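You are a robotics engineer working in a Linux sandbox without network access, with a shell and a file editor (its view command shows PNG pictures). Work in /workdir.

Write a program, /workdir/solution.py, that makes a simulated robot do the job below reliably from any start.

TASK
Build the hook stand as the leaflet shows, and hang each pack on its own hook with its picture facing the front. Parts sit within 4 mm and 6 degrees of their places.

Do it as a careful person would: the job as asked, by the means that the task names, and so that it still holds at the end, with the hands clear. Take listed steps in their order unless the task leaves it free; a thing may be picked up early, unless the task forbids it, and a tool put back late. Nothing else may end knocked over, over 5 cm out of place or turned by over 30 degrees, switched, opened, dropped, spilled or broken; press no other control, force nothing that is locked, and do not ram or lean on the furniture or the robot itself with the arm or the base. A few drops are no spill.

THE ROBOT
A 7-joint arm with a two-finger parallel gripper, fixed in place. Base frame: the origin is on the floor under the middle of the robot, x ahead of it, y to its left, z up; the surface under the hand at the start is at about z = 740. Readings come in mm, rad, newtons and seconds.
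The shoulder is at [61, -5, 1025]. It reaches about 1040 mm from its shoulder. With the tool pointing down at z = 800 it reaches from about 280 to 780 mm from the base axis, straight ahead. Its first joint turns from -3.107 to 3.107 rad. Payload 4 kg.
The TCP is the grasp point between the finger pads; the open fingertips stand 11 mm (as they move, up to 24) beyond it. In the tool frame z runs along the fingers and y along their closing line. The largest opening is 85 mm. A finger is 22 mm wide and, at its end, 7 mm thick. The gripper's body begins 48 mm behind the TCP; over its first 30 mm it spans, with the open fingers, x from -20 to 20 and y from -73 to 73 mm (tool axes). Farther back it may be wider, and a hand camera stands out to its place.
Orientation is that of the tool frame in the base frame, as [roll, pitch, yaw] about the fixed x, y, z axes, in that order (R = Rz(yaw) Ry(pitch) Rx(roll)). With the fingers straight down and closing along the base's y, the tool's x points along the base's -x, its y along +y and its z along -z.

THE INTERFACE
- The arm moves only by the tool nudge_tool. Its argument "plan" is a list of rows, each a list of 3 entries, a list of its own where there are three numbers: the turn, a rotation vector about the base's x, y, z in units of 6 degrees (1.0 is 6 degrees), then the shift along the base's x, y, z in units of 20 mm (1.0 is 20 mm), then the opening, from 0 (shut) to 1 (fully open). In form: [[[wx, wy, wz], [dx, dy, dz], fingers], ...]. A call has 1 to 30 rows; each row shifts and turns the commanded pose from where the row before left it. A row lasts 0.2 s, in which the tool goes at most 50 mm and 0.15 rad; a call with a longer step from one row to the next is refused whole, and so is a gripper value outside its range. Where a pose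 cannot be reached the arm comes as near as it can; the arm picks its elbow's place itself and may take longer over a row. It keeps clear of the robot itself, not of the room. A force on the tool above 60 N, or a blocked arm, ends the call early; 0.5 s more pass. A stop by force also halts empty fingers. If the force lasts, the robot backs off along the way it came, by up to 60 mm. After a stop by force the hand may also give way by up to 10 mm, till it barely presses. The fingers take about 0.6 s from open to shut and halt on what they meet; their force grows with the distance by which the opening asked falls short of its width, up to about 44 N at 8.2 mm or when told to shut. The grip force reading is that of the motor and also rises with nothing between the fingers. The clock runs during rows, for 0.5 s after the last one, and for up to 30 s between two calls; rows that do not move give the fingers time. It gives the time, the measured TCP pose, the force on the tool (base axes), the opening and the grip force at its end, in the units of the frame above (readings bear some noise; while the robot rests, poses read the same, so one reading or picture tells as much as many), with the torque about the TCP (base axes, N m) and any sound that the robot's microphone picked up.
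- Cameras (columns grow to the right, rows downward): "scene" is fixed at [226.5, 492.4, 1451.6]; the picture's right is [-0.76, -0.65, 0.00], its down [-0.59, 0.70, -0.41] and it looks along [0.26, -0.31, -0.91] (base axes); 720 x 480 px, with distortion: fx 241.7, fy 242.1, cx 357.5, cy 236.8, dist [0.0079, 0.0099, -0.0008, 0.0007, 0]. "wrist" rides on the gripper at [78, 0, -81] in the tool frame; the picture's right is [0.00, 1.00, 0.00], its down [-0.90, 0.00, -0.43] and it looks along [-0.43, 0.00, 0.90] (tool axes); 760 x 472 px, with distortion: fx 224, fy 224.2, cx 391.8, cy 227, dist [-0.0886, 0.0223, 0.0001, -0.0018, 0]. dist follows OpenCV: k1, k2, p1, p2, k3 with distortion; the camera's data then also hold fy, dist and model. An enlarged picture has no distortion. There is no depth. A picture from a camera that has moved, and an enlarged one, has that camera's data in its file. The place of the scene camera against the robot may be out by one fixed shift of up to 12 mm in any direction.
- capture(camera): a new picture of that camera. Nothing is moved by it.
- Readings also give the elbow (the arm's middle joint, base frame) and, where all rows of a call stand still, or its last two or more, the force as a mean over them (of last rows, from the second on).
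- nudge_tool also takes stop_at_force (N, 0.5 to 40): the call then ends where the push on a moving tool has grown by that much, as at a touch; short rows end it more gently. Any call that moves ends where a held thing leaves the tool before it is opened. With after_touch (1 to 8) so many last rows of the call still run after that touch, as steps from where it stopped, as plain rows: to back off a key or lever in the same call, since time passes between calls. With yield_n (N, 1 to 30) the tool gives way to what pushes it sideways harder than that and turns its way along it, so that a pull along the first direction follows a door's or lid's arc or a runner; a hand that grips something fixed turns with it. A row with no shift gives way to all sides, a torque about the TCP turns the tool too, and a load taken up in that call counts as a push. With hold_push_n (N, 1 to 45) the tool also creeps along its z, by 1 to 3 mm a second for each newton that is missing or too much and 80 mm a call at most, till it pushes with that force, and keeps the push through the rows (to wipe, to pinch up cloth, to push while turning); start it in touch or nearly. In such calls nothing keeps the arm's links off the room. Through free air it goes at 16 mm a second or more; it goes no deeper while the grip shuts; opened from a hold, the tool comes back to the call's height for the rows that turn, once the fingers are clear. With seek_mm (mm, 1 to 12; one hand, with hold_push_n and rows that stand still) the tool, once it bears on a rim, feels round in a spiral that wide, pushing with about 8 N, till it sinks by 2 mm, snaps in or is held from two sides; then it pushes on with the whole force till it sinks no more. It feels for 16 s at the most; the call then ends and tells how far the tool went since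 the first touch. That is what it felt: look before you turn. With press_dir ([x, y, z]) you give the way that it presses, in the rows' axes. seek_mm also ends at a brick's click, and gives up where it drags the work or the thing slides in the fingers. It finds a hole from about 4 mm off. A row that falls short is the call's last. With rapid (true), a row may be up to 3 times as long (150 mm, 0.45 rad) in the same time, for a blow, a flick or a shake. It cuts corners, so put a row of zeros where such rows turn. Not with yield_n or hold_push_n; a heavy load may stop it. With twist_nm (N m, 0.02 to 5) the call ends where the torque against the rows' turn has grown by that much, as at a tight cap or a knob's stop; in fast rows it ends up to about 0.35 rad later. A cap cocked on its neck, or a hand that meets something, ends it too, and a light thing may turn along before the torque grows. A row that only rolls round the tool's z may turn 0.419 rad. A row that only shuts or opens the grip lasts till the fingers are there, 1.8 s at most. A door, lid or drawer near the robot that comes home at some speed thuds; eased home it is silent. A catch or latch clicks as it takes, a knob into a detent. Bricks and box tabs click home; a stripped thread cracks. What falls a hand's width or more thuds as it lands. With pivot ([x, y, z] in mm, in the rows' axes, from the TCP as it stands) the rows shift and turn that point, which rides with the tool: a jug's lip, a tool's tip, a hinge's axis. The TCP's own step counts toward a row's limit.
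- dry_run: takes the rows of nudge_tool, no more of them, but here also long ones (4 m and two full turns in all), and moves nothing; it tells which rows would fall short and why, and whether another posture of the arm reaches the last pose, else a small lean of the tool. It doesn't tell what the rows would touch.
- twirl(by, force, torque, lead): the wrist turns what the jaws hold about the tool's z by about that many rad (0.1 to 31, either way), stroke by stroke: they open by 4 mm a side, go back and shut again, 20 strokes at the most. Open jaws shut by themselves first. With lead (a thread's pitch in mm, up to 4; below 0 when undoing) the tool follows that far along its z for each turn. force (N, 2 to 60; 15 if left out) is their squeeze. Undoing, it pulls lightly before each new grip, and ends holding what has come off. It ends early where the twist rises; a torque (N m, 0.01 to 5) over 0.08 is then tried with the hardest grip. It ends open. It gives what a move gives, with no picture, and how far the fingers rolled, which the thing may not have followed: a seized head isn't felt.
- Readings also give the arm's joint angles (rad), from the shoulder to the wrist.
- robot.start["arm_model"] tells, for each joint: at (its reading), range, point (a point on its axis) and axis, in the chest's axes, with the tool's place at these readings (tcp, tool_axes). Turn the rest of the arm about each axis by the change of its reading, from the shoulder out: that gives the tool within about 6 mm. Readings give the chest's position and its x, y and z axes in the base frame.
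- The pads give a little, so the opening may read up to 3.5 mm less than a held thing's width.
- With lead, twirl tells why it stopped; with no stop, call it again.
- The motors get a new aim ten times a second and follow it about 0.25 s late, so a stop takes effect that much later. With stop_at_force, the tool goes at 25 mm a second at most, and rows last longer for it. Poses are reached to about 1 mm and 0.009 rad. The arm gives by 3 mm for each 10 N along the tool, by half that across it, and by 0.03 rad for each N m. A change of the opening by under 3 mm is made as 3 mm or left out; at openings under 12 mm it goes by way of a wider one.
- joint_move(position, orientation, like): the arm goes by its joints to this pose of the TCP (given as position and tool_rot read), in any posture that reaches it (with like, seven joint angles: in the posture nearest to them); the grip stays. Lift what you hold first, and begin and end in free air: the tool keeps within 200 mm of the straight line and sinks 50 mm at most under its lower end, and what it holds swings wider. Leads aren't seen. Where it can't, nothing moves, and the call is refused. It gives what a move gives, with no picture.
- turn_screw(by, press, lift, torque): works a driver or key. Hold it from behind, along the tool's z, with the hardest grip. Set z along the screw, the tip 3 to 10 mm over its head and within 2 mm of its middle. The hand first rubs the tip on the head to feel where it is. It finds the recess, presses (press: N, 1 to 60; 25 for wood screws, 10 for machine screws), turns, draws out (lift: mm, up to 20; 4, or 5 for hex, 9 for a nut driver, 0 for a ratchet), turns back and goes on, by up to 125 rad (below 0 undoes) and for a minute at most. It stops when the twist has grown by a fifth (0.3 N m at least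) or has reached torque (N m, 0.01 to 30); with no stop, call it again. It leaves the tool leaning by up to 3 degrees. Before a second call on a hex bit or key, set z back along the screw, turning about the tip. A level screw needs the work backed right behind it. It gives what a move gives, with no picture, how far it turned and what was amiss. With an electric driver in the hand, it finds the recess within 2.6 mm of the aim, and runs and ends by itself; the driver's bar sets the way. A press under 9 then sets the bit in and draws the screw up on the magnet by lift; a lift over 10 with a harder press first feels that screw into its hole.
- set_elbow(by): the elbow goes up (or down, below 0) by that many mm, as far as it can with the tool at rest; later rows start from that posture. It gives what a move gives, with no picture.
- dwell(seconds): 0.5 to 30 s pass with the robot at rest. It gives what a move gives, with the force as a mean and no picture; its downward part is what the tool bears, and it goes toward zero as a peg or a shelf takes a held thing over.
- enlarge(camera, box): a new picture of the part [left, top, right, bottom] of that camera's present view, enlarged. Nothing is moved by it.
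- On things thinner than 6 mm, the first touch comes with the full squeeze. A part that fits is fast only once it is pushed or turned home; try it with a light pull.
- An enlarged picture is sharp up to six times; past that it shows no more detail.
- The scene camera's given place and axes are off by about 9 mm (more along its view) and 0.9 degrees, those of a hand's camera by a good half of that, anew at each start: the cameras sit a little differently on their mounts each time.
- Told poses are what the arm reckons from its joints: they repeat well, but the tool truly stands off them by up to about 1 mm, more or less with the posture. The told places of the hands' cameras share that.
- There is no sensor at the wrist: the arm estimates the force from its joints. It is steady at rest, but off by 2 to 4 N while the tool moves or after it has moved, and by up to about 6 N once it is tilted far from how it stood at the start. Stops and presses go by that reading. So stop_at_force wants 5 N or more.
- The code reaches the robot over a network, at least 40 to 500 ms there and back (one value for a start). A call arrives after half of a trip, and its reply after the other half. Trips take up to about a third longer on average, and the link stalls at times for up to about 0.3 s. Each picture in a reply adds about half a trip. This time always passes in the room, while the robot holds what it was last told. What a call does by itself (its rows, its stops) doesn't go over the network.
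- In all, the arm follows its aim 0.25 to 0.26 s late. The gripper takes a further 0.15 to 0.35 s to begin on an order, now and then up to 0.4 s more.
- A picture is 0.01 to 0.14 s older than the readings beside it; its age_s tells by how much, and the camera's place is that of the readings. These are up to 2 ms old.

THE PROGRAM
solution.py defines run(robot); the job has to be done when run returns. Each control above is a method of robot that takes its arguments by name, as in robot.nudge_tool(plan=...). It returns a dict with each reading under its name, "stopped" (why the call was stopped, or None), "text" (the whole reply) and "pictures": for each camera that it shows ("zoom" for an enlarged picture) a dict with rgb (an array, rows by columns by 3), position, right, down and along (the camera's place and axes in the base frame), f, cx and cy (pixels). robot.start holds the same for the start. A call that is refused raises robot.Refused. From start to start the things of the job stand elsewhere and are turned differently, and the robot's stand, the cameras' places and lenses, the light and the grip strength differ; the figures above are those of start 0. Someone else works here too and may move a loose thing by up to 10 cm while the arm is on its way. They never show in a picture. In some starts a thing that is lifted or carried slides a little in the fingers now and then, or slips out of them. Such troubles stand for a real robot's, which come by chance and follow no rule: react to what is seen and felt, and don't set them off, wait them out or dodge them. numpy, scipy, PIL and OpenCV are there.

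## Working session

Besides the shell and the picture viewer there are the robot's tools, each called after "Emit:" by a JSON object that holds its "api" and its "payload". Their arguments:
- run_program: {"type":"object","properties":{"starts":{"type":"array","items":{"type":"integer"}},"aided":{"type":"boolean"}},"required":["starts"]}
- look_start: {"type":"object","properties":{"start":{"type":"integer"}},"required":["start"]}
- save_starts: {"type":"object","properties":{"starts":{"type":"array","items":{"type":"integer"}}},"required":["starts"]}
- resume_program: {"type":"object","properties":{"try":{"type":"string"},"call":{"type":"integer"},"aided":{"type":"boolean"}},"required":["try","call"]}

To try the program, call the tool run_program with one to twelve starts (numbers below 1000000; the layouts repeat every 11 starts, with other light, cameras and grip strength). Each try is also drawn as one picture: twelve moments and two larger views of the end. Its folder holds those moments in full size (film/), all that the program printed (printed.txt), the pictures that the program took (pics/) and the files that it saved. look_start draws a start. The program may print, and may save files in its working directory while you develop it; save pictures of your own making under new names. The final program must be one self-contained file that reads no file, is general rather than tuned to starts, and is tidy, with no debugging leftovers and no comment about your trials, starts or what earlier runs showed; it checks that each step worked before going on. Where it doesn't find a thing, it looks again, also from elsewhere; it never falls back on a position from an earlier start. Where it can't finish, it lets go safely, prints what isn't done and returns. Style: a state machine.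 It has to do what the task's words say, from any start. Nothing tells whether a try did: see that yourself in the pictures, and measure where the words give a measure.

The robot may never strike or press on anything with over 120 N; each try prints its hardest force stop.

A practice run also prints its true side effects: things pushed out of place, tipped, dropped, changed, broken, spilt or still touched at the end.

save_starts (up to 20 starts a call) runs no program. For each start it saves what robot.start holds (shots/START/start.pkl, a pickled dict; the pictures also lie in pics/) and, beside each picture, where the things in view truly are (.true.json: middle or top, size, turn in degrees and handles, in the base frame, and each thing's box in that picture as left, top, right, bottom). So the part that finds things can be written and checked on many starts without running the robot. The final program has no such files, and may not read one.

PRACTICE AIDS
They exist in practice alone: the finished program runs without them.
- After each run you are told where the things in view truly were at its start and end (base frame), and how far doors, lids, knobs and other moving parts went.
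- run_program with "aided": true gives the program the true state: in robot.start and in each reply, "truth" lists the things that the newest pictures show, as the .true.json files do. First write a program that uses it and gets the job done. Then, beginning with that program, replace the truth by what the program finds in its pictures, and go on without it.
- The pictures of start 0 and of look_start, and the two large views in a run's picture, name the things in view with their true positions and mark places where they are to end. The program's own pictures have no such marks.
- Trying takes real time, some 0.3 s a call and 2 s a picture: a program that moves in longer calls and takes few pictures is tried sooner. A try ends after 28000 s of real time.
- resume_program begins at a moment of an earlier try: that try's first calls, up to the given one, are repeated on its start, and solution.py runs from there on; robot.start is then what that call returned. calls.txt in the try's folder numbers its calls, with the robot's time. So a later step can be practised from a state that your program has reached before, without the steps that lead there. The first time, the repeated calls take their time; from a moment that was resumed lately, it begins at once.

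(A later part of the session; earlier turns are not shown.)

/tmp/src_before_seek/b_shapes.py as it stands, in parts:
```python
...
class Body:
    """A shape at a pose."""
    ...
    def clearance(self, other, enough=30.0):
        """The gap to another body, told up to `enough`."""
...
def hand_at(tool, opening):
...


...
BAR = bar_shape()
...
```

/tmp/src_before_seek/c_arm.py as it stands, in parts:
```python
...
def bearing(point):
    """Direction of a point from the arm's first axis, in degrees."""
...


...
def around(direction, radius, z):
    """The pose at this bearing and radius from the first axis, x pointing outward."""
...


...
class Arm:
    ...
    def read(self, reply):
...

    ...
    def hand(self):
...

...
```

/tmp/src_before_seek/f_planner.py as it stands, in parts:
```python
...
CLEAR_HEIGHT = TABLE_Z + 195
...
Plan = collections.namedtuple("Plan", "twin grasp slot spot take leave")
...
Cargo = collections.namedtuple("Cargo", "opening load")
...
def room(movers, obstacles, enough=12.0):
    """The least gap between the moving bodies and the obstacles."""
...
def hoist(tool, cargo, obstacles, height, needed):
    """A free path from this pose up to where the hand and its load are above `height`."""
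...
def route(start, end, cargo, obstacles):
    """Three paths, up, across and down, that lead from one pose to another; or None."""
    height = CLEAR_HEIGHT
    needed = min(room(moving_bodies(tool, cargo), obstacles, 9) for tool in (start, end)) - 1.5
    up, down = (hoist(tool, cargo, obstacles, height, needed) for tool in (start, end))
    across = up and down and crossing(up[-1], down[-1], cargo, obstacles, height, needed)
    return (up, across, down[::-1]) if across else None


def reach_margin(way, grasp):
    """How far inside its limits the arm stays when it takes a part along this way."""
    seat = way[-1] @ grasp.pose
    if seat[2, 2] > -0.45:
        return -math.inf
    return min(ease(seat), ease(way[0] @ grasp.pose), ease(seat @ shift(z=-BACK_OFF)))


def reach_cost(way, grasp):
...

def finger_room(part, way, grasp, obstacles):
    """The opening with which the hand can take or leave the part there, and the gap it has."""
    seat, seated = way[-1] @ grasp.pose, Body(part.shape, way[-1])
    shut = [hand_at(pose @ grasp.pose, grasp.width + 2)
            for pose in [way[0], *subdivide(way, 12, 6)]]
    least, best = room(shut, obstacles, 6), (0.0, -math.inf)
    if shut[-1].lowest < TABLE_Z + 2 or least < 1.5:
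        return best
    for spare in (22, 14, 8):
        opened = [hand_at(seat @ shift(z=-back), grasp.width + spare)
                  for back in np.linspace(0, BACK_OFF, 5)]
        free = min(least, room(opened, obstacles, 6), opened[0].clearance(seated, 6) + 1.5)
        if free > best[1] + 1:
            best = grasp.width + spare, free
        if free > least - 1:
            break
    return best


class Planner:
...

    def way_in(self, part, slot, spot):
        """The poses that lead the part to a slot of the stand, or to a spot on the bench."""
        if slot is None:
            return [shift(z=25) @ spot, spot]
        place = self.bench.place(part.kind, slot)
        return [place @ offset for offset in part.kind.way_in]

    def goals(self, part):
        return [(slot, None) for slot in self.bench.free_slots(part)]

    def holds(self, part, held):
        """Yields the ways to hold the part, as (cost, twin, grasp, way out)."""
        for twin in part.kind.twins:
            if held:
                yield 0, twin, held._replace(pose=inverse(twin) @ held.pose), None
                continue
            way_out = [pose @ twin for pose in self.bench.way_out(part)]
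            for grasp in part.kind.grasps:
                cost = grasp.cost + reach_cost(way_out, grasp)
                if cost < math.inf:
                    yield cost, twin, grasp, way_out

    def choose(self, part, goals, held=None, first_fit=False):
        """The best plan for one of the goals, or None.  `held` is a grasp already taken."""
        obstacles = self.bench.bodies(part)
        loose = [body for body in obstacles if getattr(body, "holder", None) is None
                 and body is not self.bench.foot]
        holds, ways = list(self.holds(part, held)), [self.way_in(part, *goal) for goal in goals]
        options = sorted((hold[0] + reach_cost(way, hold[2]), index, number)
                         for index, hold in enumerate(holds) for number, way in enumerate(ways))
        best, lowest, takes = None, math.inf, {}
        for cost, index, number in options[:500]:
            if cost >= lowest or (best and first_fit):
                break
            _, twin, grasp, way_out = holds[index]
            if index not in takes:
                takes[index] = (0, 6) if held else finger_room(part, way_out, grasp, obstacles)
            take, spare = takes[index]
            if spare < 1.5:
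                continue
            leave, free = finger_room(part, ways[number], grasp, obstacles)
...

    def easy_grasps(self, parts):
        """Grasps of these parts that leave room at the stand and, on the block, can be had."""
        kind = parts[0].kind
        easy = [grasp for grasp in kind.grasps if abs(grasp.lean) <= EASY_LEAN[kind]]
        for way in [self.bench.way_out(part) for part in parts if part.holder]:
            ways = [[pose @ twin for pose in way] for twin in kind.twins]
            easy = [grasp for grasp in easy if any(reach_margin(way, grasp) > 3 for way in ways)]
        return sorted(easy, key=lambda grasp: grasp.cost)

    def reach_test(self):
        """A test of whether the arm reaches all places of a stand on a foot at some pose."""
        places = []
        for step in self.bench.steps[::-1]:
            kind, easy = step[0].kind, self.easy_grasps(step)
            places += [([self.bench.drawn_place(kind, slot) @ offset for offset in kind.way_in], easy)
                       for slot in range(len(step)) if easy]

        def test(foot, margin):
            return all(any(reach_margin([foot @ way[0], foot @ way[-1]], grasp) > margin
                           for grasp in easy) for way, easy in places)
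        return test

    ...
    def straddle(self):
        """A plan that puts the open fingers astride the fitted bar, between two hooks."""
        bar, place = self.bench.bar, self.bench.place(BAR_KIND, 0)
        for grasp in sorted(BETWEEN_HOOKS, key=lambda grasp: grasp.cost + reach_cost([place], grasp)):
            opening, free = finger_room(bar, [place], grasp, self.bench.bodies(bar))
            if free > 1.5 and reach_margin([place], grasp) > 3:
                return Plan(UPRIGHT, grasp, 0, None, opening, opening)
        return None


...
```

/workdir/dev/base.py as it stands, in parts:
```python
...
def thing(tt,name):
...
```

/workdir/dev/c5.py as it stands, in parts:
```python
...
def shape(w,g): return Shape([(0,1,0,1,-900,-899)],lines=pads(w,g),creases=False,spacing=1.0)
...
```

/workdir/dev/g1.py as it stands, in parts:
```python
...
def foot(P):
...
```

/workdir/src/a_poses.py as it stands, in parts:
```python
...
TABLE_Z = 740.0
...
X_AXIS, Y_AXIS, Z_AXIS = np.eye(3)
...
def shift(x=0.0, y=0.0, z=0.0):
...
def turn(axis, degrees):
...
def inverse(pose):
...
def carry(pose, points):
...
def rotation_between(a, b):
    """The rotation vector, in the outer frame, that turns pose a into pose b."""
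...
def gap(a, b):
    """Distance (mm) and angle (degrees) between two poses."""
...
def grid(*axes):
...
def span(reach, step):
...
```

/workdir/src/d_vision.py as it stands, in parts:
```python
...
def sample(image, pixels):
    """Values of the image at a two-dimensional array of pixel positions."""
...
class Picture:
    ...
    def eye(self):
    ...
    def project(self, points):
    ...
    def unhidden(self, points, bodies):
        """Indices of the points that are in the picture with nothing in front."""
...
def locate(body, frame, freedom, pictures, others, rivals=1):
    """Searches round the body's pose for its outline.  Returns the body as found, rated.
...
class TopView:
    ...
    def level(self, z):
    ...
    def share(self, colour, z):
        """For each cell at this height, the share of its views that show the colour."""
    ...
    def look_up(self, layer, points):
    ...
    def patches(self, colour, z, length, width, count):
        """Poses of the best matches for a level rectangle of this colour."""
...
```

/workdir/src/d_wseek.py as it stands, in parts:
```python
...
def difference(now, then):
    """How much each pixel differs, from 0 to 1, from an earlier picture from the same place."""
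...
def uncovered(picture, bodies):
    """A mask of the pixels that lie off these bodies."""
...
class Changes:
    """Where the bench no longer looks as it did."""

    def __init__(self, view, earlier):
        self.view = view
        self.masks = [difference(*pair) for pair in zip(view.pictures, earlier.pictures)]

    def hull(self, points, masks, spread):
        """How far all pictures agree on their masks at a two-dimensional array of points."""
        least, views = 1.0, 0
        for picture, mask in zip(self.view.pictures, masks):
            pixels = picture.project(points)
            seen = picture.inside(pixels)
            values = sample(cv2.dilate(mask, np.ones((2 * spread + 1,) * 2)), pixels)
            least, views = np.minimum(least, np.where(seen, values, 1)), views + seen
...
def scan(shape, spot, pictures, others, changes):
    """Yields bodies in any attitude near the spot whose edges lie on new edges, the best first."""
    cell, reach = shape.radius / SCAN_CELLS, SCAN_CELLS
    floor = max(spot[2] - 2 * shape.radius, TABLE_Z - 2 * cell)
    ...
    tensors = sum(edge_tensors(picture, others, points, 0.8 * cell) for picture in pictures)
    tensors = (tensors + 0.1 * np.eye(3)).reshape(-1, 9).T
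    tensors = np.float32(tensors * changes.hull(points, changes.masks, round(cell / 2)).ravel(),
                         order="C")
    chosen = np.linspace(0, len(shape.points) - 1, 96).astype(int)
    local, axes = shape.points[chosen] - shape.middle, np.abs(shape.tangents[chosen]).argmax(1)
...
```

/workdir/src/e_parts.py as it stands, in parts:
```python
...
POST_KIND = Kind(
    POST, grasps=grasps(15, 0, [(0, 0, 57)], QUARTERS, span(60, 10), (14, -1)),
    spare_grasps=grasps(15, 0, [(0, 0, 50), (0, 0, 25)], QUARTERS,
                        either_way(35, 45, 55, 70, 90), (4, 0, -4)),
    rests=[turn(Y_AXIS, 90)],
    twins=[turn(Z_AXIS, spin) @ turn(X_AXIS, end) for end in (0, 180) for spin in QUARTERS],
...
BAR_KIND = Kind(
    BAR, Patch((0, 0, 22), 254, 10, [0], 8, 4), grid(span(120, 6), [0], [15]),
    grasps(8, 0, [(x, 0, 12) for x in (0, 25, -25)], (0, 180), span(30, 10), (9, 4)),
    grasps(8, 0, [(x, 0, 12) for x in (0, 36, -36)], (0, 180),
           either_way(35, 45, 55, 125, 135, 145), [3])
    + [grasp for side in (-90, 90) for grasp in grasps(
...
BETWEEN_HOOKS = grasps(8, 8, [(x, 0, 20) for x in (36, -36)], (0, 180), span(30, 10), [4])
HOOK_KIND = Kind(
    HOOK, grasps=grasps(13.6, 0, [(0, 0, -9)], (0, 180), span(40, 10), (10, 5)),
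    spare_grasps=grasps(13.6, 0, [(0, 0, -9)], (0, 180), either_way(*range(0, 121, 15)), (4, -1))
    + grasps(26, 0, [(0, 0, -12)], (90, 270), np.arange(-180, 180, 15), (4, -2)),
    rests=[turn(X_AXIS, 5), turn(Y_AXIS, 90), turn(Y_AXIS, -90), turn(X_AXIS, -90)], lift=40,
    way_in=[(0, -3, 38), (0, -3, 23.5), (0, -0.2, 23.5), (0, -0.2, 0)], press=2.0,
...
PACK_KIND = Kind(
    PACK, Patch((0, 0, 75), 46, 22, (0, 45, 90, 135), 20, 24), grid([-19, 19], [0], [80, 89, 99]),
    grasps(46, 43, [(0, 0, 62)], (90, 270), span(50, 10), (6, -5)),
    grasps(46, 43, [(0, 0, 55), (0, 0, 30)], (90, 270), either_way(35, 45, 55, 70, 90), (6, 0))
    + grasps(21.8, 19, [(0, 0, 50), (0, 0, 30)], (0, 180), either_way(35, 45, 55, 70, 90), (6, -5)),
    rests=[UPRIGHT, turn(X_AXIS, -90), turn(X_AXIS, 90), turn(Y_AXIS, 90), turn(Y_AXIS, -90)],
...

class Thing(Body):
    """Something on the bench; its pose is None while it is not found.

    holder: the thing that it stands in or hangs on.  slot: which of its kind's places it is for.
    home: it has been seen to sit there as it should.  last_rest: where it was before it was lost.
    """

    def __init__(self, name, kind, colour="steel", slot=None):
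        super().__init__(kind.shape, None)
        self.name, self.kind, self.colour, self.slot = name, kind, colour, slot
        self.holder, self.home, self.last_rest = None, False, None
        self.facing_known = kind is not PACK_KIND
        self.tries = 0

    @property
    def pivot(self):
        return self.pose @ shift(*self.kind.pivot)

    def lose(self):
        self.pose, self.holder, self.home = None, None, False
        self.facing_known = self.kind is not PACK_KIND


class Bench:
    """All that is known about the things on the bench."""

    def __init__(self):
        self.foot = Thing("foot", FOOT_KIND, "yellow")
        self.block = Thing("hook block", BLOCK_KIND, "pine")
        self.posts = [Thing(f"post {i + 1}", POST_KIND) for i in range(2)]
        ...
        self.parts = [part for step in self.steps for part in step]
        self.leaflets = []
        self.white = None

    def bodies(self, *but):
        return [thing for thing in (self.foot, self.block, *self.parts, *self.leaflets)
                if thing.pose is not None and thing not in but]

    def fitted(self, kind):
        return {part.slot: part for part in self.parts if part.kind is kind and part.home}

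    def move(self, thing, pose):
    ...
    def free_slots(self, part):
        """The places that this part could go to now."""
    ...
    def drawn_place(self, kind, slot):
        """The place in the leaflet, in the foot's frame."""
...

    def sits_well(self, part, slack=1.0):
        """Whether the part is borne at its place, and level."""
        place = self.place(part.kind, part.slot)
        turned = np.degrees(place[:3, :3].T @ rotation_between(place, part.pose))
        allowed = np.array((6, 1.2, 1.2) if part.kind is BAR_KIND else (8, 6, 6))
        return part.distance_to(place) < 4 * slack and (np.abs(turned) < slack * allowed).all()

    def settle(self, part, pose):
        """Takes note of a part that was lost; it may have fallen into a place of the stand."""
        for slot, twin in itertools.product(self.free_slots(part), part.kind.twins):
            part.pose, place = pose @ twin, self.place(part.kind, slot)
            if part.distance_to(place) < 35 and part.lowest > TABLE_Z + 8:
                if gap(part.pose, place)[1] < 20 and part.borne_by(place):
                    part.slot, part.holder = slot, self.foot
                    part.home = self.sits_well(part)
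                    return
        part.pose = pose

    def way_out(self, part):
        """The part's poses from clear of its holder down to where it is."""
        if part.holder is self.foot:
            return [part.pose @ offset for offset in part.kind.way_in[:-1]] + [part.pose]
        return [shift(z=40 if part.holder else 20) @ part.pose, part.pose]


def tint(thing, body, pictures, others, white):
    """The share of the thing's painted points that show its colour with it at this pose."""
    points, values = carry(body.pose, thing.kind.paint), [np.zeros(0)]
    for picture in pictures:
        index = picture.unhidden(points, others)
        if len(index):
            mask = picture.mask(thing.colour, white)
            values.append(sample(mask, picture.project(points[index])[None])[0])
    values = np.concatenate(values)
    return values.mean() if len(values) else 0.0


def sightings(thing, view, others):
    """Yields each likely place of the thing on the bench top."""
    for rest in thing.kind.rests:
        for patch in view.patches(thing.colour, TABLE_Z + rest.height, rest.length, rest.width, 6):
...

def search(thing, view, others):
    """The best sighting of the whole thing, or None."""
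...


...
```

```bash
cd /workdir && python3 - <<'EOF'
import re
p='src/e_parts.py'; s=open(p).read()
a=s.index('class Thing(Body):'); b=s.index('class Bench:')
s=s[:a]+'''class Thing(Body):
    """Something on the bench; its pose is None while it is not found.

    holder: the thing that it stands in or hangs on.  slot: which of its kind's places it is for.
    home: it has been seen to sit there as it should.  last_rest: its last pose out of the hand.
    """

    def __init__(self, name, kind, colour="steel", slot=None):
        super().__init__(kind.shape, None)
        self.name, self.kind, self.colour, self.slot = name, kind, colour, slot
        self.holder, self.home, self.last_rest = None, False, None
        self.facing_known = kind is not PACK_KIND
        self.tries = 0

    @property
    def lost(self):
        return self.pose is None and self.last_rest is not None

    def offset_from(self, place):
        """How far the pivot is from where it would be at this place, in the place's axes."""
        return carry(inverse(place) @ self.pose, self.kind.pivot) - self.kind.pivot

    def lose(self, in_hand=False):
        self.last_rest = self.last_rest if in_hand else self.pose
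        self.pose, self.holder, self.home = None, None, False
        self.facing_known = self.kind is not PACK_KIND


'''+s[b:]
a=s.index('    def sits_well('); b=s.index('def search(thing')
s=s[:a]+'''    def sits_well(self, part, slack=1.0):
        """Whether the part is borne at its place, and level."""
        place = self.place(part.kind, part.slot)
        turned = np.degrees(place[:3, :3].T @ rotation_between(place, part.pose))
        allowed = np.array((6, 1.2, 1.2) if part.kind is BAR_KIND else (8, 6, 6))
        return (np.linalg.norm(part.offset_from(place)) < 4 * slack
                and (np.abs(turned) < slack * allowed).all())

    def settle(self, part):
        """Takes note of it where a part that was lost has come to rest in a place of the stand."""
        for slot in self.free_slots(part):
            place = self.place(part.kind, slot)
            part.pose = min((part.pose @ twin for twin in part.kind.twins),
                            key=lambda pose: gap(pose, place)[1])
            leeway = (8, 35 if part.kind is PACK_KIND else 8, 12)
            if (np.abs(part.offset_from(place)) < leeway).all() and part.pose[2, 2] > 0.9:
                part.slot, part.holder = slot, self.foot
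                part.home = self.sits_well(part) and part.facing_known
                return

    def way_to(self, pose, kind):
        """The poses that lead a part of this kind to this pose on the stand."""
        return [shift(*self.foot.pose[:3, :3] @ offset) @ pose for offset in kind.way_in]

    def way_out(self, part):
        """The part's poses from clear of its holder down to where it is."""
        if part.holder is self.foot:
            return self.way_to(part.pose, part.kind)[:-1] + [part.pose]
        return [shift(z=part.kind.lift) @ part.pose, part.pose]


def tint(thing, body, pictures, others, white):
    """The share of the thing's painted points that show its colour with it at this pose."""
    if not len(thing.kind.paint):
        return 1.0
    points, values = carry(body.pose, thing.kind.paint), [np.zeros(0)]
    for picture in pictures:
        index = picture.unhidden(points, others)
        if len(index):
            mask = picture.mask(thing.colour, white)
            values.append(sample(mask, picture.project(points[index])[None])[0])
    values = np.concatenate(values)
    return values.mean() if len(values) else 0.0


def plausible(thing, body, pictures, others, white):
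    """Whether the thing at this pose would be clear of all else, and shows its colour there."""
    return (body.lowest > TABLE_Z - 4 and all(body.clearance(other) > -3 for other in others)
            and tint(thing, body, pictures, others, white) > 0.5)


def sightings(thing, view, others):
    """Yields each likely place of the thing, upright on the bench top."""
    middle, length, width, turns, off, askew = thing.kind.patch
    for patch in view.patches(thing.colour, TABLE_Z + middle[2], length, width, 6):
        guesses = [Body(thing.shape, patch @ turn(Z_AXIS, angle) @ inverse(shift(*middle)))
                   for angle in turns]
        found = max((locate(guess, patch, (off, off, 0, 0, 0, askew), view.pictures, others)
                     for guess in guesses), key=lambda body: body.rating)
        if found.rating > 0.5 and plausible(thing, found, view.pictures, others, view.white):
            yield found


'''+s[b:]
open(p,'w').write(s)
EOF
grep -n "Rest(" -A3 /tmp/src_before_seek/e_parts.py | head -60; grep -n "class Rest" -A22 /tmp/src_before_seek/e_parts.py
```

```text
42:        self.rests = [Rest(shape, *rest) for rest in rests]
43-        self.way_in, self.press, self.guard = [shift(*offset) for offset in way_in], press, guard
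44-        self.pivot, self.play = shift(*pivot), play
45-
20:class Rest:
21-    """A way for a thing to lie, known by a level patch of its colour."""
22-
23-    def __init__(self, shape, tip, patch, length, width, turns, freedom):
24-        self.pose = tip @ shift(*-np.array(patch))
25-        self.height = -Body(shape, self.pose).lowest
26-        self.length, self.width, self.turns = length, width, turns
27-        self.freedom = (freedom[0], freedom[0], 0, 0, 0, freedom[1])
28-
29-
30-class Kind:
31-    """What all parts of one sort share.
32-
33-    paint: points that show the part's colour.  twins: turns that leave it the same.
34-    way_in: shifts from its place that lead it there.  press: how far past its place it is sent.
35-    guard: the force (N) at which that move is given up.
36-    play: how far it may sit off a seat, as shifts and turns about `pivot`, where it is borne.
37-    """
38-
39-    def __init__(self, shape, paint=(), rests=(), grasps=(), twins=(np.eye(4),), way_in=(),
40-                 press=0.0, guard=14, pivot=(0, 0, 0), play=()):
41-        self.shape, self.paint, self.grasps, self.twins = shape, paint, grasps, twins
42-        self.rests = [Rest(shape, *rest) for rest in rests]
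```

```bash
cd /workdir && python3 - <<'EOF'
p='src/e_parts.py'; s=open(p).read()
a=s.index('class Thing(Body):'); b=s.index('class Bench:')
s=s[:a]+'''class Thing(Body):
    """Something on the bench; its pose is None while it is not found.

    holder: the thing that it stands in or hangs on.  slot: which of its kind's places it is for.
    home: it has been seen to sit there as it should.  tries: how often its handling has failed.
    """

    def __init__(self, name, kind, colour="steel", slot=None):
        super().__init__(kind.shape, None)
        self.name, self.kind, self.colour, self.slot = name, kind, colour, slot
        self.tries = 0
        self.lose()

    def lose(self):
        self.pose, self.holder, self.home = None, None, False
        self.facing_known = self.kind is not PACK_KIND

    def offset_from(self, place):
        """How far the pivot is from where it would be at this place, in the place's axes."""
        return carry(inverse(place) @ self.pose, self.kind.pivot) - self.kind.pivot


'''+s[b:]
s=s.replace('''        self.leaflets = []
        self.white = None

    def bodies(self, *but):
        return [thing for thing in (self.foot, self.block, *self.parts, *self.leaflets)
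                if thing.pose is not None and thing not in but]

    def fitted(self, kind):
        return {part.slot: part for part in self.parts if part.kind is kind and part.home}
''','''        self.things = [self.foot, self.block, *self.parts]
        self.leaflets = []
        self.white = None

    def bodies(self, *but):
        return [thing for thing in self.things + self.leaflets
                if thing.pose is not None and thing not in but]

    def fitted(self, kind):
        return {part.slot: part for part in self.parts if part.kind is kind and part.home}

    def bears_load(self, part):
        """Whether a fitted part of the next step rests on this one."""
        if part.kind is HOOK_KIND:
            return part.slot in self.fitted(PACK_KIND)
        return bool(self.fitted({POST_KIND: BAR_KIND, BAR_KIND: HOOK_KIND}.get(part.kind)))
''')
open(p,'w').write(s)

p='src/d_wseek.py'; s=open(p).read()
s=s.replace('''    """Where the bench no longer looks as it did."""

    def __init__(self, view, earlier):
        self.view = view
        self.masks = [difference(*pair) for pair in zip(view.pictures, earlier.pictures)]
''','''    """Where a lost body can be: where it `was`, and where the bench no longer looks as it did."""

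    def __init__(self, view, earlier, was):
        self.view = view
        self.masks = [np.ones(now.rgb.shape[:2]) if was.pose is None
                      else np.maximum(difference(now, then), 1 - uncovered(now, [was]))
                      for now, then in zip(view.pictures, earlier.pictures)]
''')
s=s.replace('''    tensors = (tensors + 0.1 * np.eye(3)).reshape(-1, 9).T
    tensors = np.float32(tensors * changes.hull(points, changes.masks, round(cell / 2)).ravel(),
                         order="C")
''','''    changed = changes.hull(points, changes.masks, round(cell / 2)).ravel()
    tensors = ((tensors + 0.1 * np.eye(3)).reshape(-1, 9).T * changed).astype(np.float32, "C")
''')
open(p,'w').write(s)

p='src/f_planner.py'; s=open(p).read()
s=s.replace('''    height = CLEAR_HEIGHT
    needed''','''    height = max([CLEAR_HEIGHT] + [body.highest + 12 for body in obstacles if body.shape is BAR])
    needed''')
s=s.replace('''    if seat[2, 2] > -0.45:
        return -math.inf
''','''    if seat[2, 2] > -0.45 or hand_at(seat, grasp.width + 2).lowest < TABLE_Z + 2:
        return -math.inf
''')
s=s.replace('''    if shut[-1].lowest < TABLE_Z + 2 or least < 1.5:
''','''    if least < 1.5:
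''')
a=s.index('    def way_in(self, part, slot, spot)'); b=s.index('    def easy_grasps(')
s=s[:a]+'''    def way_in(self, part, slot, spot):
        """The poses that lead the part to a slot of the stand, or to a spot on the bench."""
        if slot is None:
            return [shift(z=25) @ spot, spot]
        return self.bench.way_to(self.bench.place(part.kind, slot), part.kind)

    def holds(self, part, held):
        """Yields the ways to hold the part, as (cost, twin, grasp, way out)."""
        kind = part.kind
        for twin in kind.twins:
            if held:
                yield 0, twin, held._replace(pose=inverse(twin) @ held.pose), None
                continue
            way_out = [pose @ twin for pose in self.bench.way_out(part)]
            for extra, choice in ((0, kind.grasps), (40, kind.spare_grasps if part.tries else ())):
                for grasp in choice:
                    cost = extra + grasp.cost + reach_cost(way_out, grasp)
                    if cost < math.inf:
                        yield cost, twin, grasp, way_out

    def choose(self, part, goals, held=None, first_fit=False, wanted=lambda goal: True):
        """The best plan for one of the goals, or None.  `held` is a grasp already taken."""
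        obstacles = self.bench.bodies(part)
        loose = [body for body in obstacles if getattr(body, "holder", None) is None
                 and body is not self.bench.foot]
        holds, ways = list(self.holds(part, held)), [self.way_in(part, *goal) for goal in goals]

        def can_rise(pose, grasp):
            cargo = Cargo(grasp.width, Body(part.shape, inverse(grasp.pose)))
            return hoist(pose @ grasp.pose, cargo, obstacles, CLEAR_HEIGHT, 1.5)

        @functools.lru_cache(maxsize=None)
        def taking(index):
            _, _, grasp, way_out = holds[index]
            take, spare = (0, 6) if held else finger_room(part, way_out, grasp, obstacles)
            return take, spare if held or (spare > 1.5 and can_rise(way_out[0], grasp)) else 0

        @functools.lru_cache(maxsize=None)
        def usable(number):
            bodies = [Body(part.shape, pose) for pose in ways[number]]
            return room(bodies, loose) > 2 and wanted(goals[number])

        options = sorted((hold[0] + reach_cost(way, hold[2]), index, number)
                         for index, hold in enumerate(holds) for number, way in enumerate(ways))
        best, lowest = None, math.inf
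        for cost, index, number in options:
            if cost >= lowest or (best and first_fit):
                break
            (_, twin, grasp, _), (take, spare) = holds[index], taking(index)
            if spare > 1.5 and usable(number):
                leave, free = finger_room(part, ways[number], grasp, obstacles)
                cost += 5 * (6 - spare) + 5 * (6 - free)
                if free > 1.5 and cost < lowest and can_rise(ways[number][0], grasp):
                    best, lowest = Plan(twin, grasp, *goals[number], take, leave), cost
        return best

    def fitting(self, part, held=None, first_fit=False):
        """A plan that takes the part straight to a place of the stand."""
        goals = [(slot, None) for slot in self.bench.free_slots(part)]
        return self.choose(part, goals, held, first_fit)

    def free_spots(self, part, rest, view):
        """Goals on bare stretches of the bench, with the part in this attitude."""
        body = Body(part.shape, rest)
        lying = shift(*-body.middle[:2], -body.lowest) @ rest
        ground = grid(*[span(size / 2 + 20, 6) for size in np.ptp(body.corners, axis=0)[:2]], [0])
        obstacles, wood = self.bench.bodies(part), view.share("wood", TABLE_Z)
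        near, goals = bearing(self.bench.foot.middle), []
        for offset, radius in sorted(grid(span(45, 5), np.arange(380, 681, 30)),
                                     key=lambda spot: 8 * abs(spot[0] - 5) + abs(spot[1] - 500)):
            for angle in range(0, 360, 30) if len(goals) < 60 else ():
                patch = around(near + offset, radius, TABLE_Z) @ turn(Z_AXIS, angle)
                body.pose = patch @ lying
                if (view.look_up(wood, carry(patch, ground)).min() > 0.3
                        and all(body.clearance(other, 45) >= 45 for other in obstacles)):
                    goals.append((None, body.pose))
        return goals

    def set_down(self, part, view, held=None, wanted=lambda goal: True):
        """A plan that sets the part down on a free spot, as nearly upright as can be."""
        plans = (self.choose(part, self.free_spots(part, rest, view), held, wanted=wanted)
                 for rest in part.kind.rests)
        return next(filter(None, plans), None)

    def stopover(self, part, view, held=None):
        """A plan that sets the part down on a free spot from which it can go to its place."""
        def leads_on(goal):
            before, (part.pose, part.holder) = (part.pose, part.holder), (goal[1], None)
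            plan = self.fitting(part, first_fit=True)
            part.pose, part.holder = before
            return plan is not None

        return self.set_down(part, view, held, leads_on)

'''+s[b:]
s=s.replace('''            places += [([self.bench.drawn_place(kind, slot) @ offset for offset in kind.way_in], easy)
                       for slot in range(len(step)) if easy]
''','''            drawn = [self.bench.drawn_place(kind, slot) for slot in range(len(step))]
            places += [(shift(*kind.way_in[0]) @ place, place, easy) for place in drawn if easy]
''')
s=s.replace('''            return all(any(reach_margin([foot @ way[0], foot @ way[-1]], grasp) > margin
                           for grasp in easy) for way, easy in places)
''','''            return all(any(reach_margin([foot @ before, foot @ place], grasp) > margin
                           for grasp in easy) for before, place, easy in places)
''')
s=s.replace('''        for grasp in sorted(BETWEEN_HOOKS, key=lambda grasp: grasp.cost + reach_cost([place], grasp)):
''','''        for grasp in sorted(BETWEEN_HOOKS, key=lambda one: one.cost + reach_cost([place], one)):
''')
open(p,'w').write(s)
EOF
grep -n "leaflets\|\.goals\|pivot" src/*.py
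```

```text
src/e_parts.py:44:    pivot: tuple = (0, 0, 0)  # where it is borne
src/e_parts.py:45:    play: tuple = ()  # how far it may sit off a seat, as shifts and turns about the pivot
src/e_parts.py:63:    lift=40, way_in=[(0, 0, 42), (0, 0, 0)], press=3.0, pivot=(0, 0, -60), play=(3, 3, 4, 2, 2, 2))
src/e_parts.py:89:    pivot=(0, 0, 94), play=(5, 10, 2, 4, 3, 6))
src/e_parts.py:122:        """How far the pivot is from where it would be at this place, in the place's axes."""
src/e_parts.py:123:        return carry(inverse(place) @ self.pose, self.kind.pivot) - self.kind.pivot
src/e_parts.py:140:        self.leaflets = []
src/e_parts.py:144:        return [thing for thing in self.things + self.leaflets
src/e_parts.py:264:def search_leaflets(view, others):
src/e_parts.py:265:    """The leaflets that face the robot; the hand has to keep clear of them."""
src/e_parts.py:266:    leaflets, wood = [], view.share("wood", TABLE_Z)
src/e_parts.py:272:                and all(sheet.clearance(other) > 0 for other in leaflets)):
src/e_parts.py:273:            leaflets.append(sheet)
src/e_parts.py:274:    return leaflets
src/g_job.py:118:            return self.measure(thing, thing.pose @ thing.kind.pivot, [thing.kind.play], picture)
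src/g_job.py:279:            if not bench.leaflets:
src/g_job.py:280:                bench.leaflets = search_leaflets(self.view, bench.bodies())
src/g_job.py:358:                plan = planner.choose(self.part, planner.goals(self.part))
src/g_job.py:374:            plan = (planner.choose(part, planner.goals(part), held)
src/g_job.py:430:        if gap(part.pose @ kind.pivot, way[-1] @ kind.pivot)[0] < 5:
```

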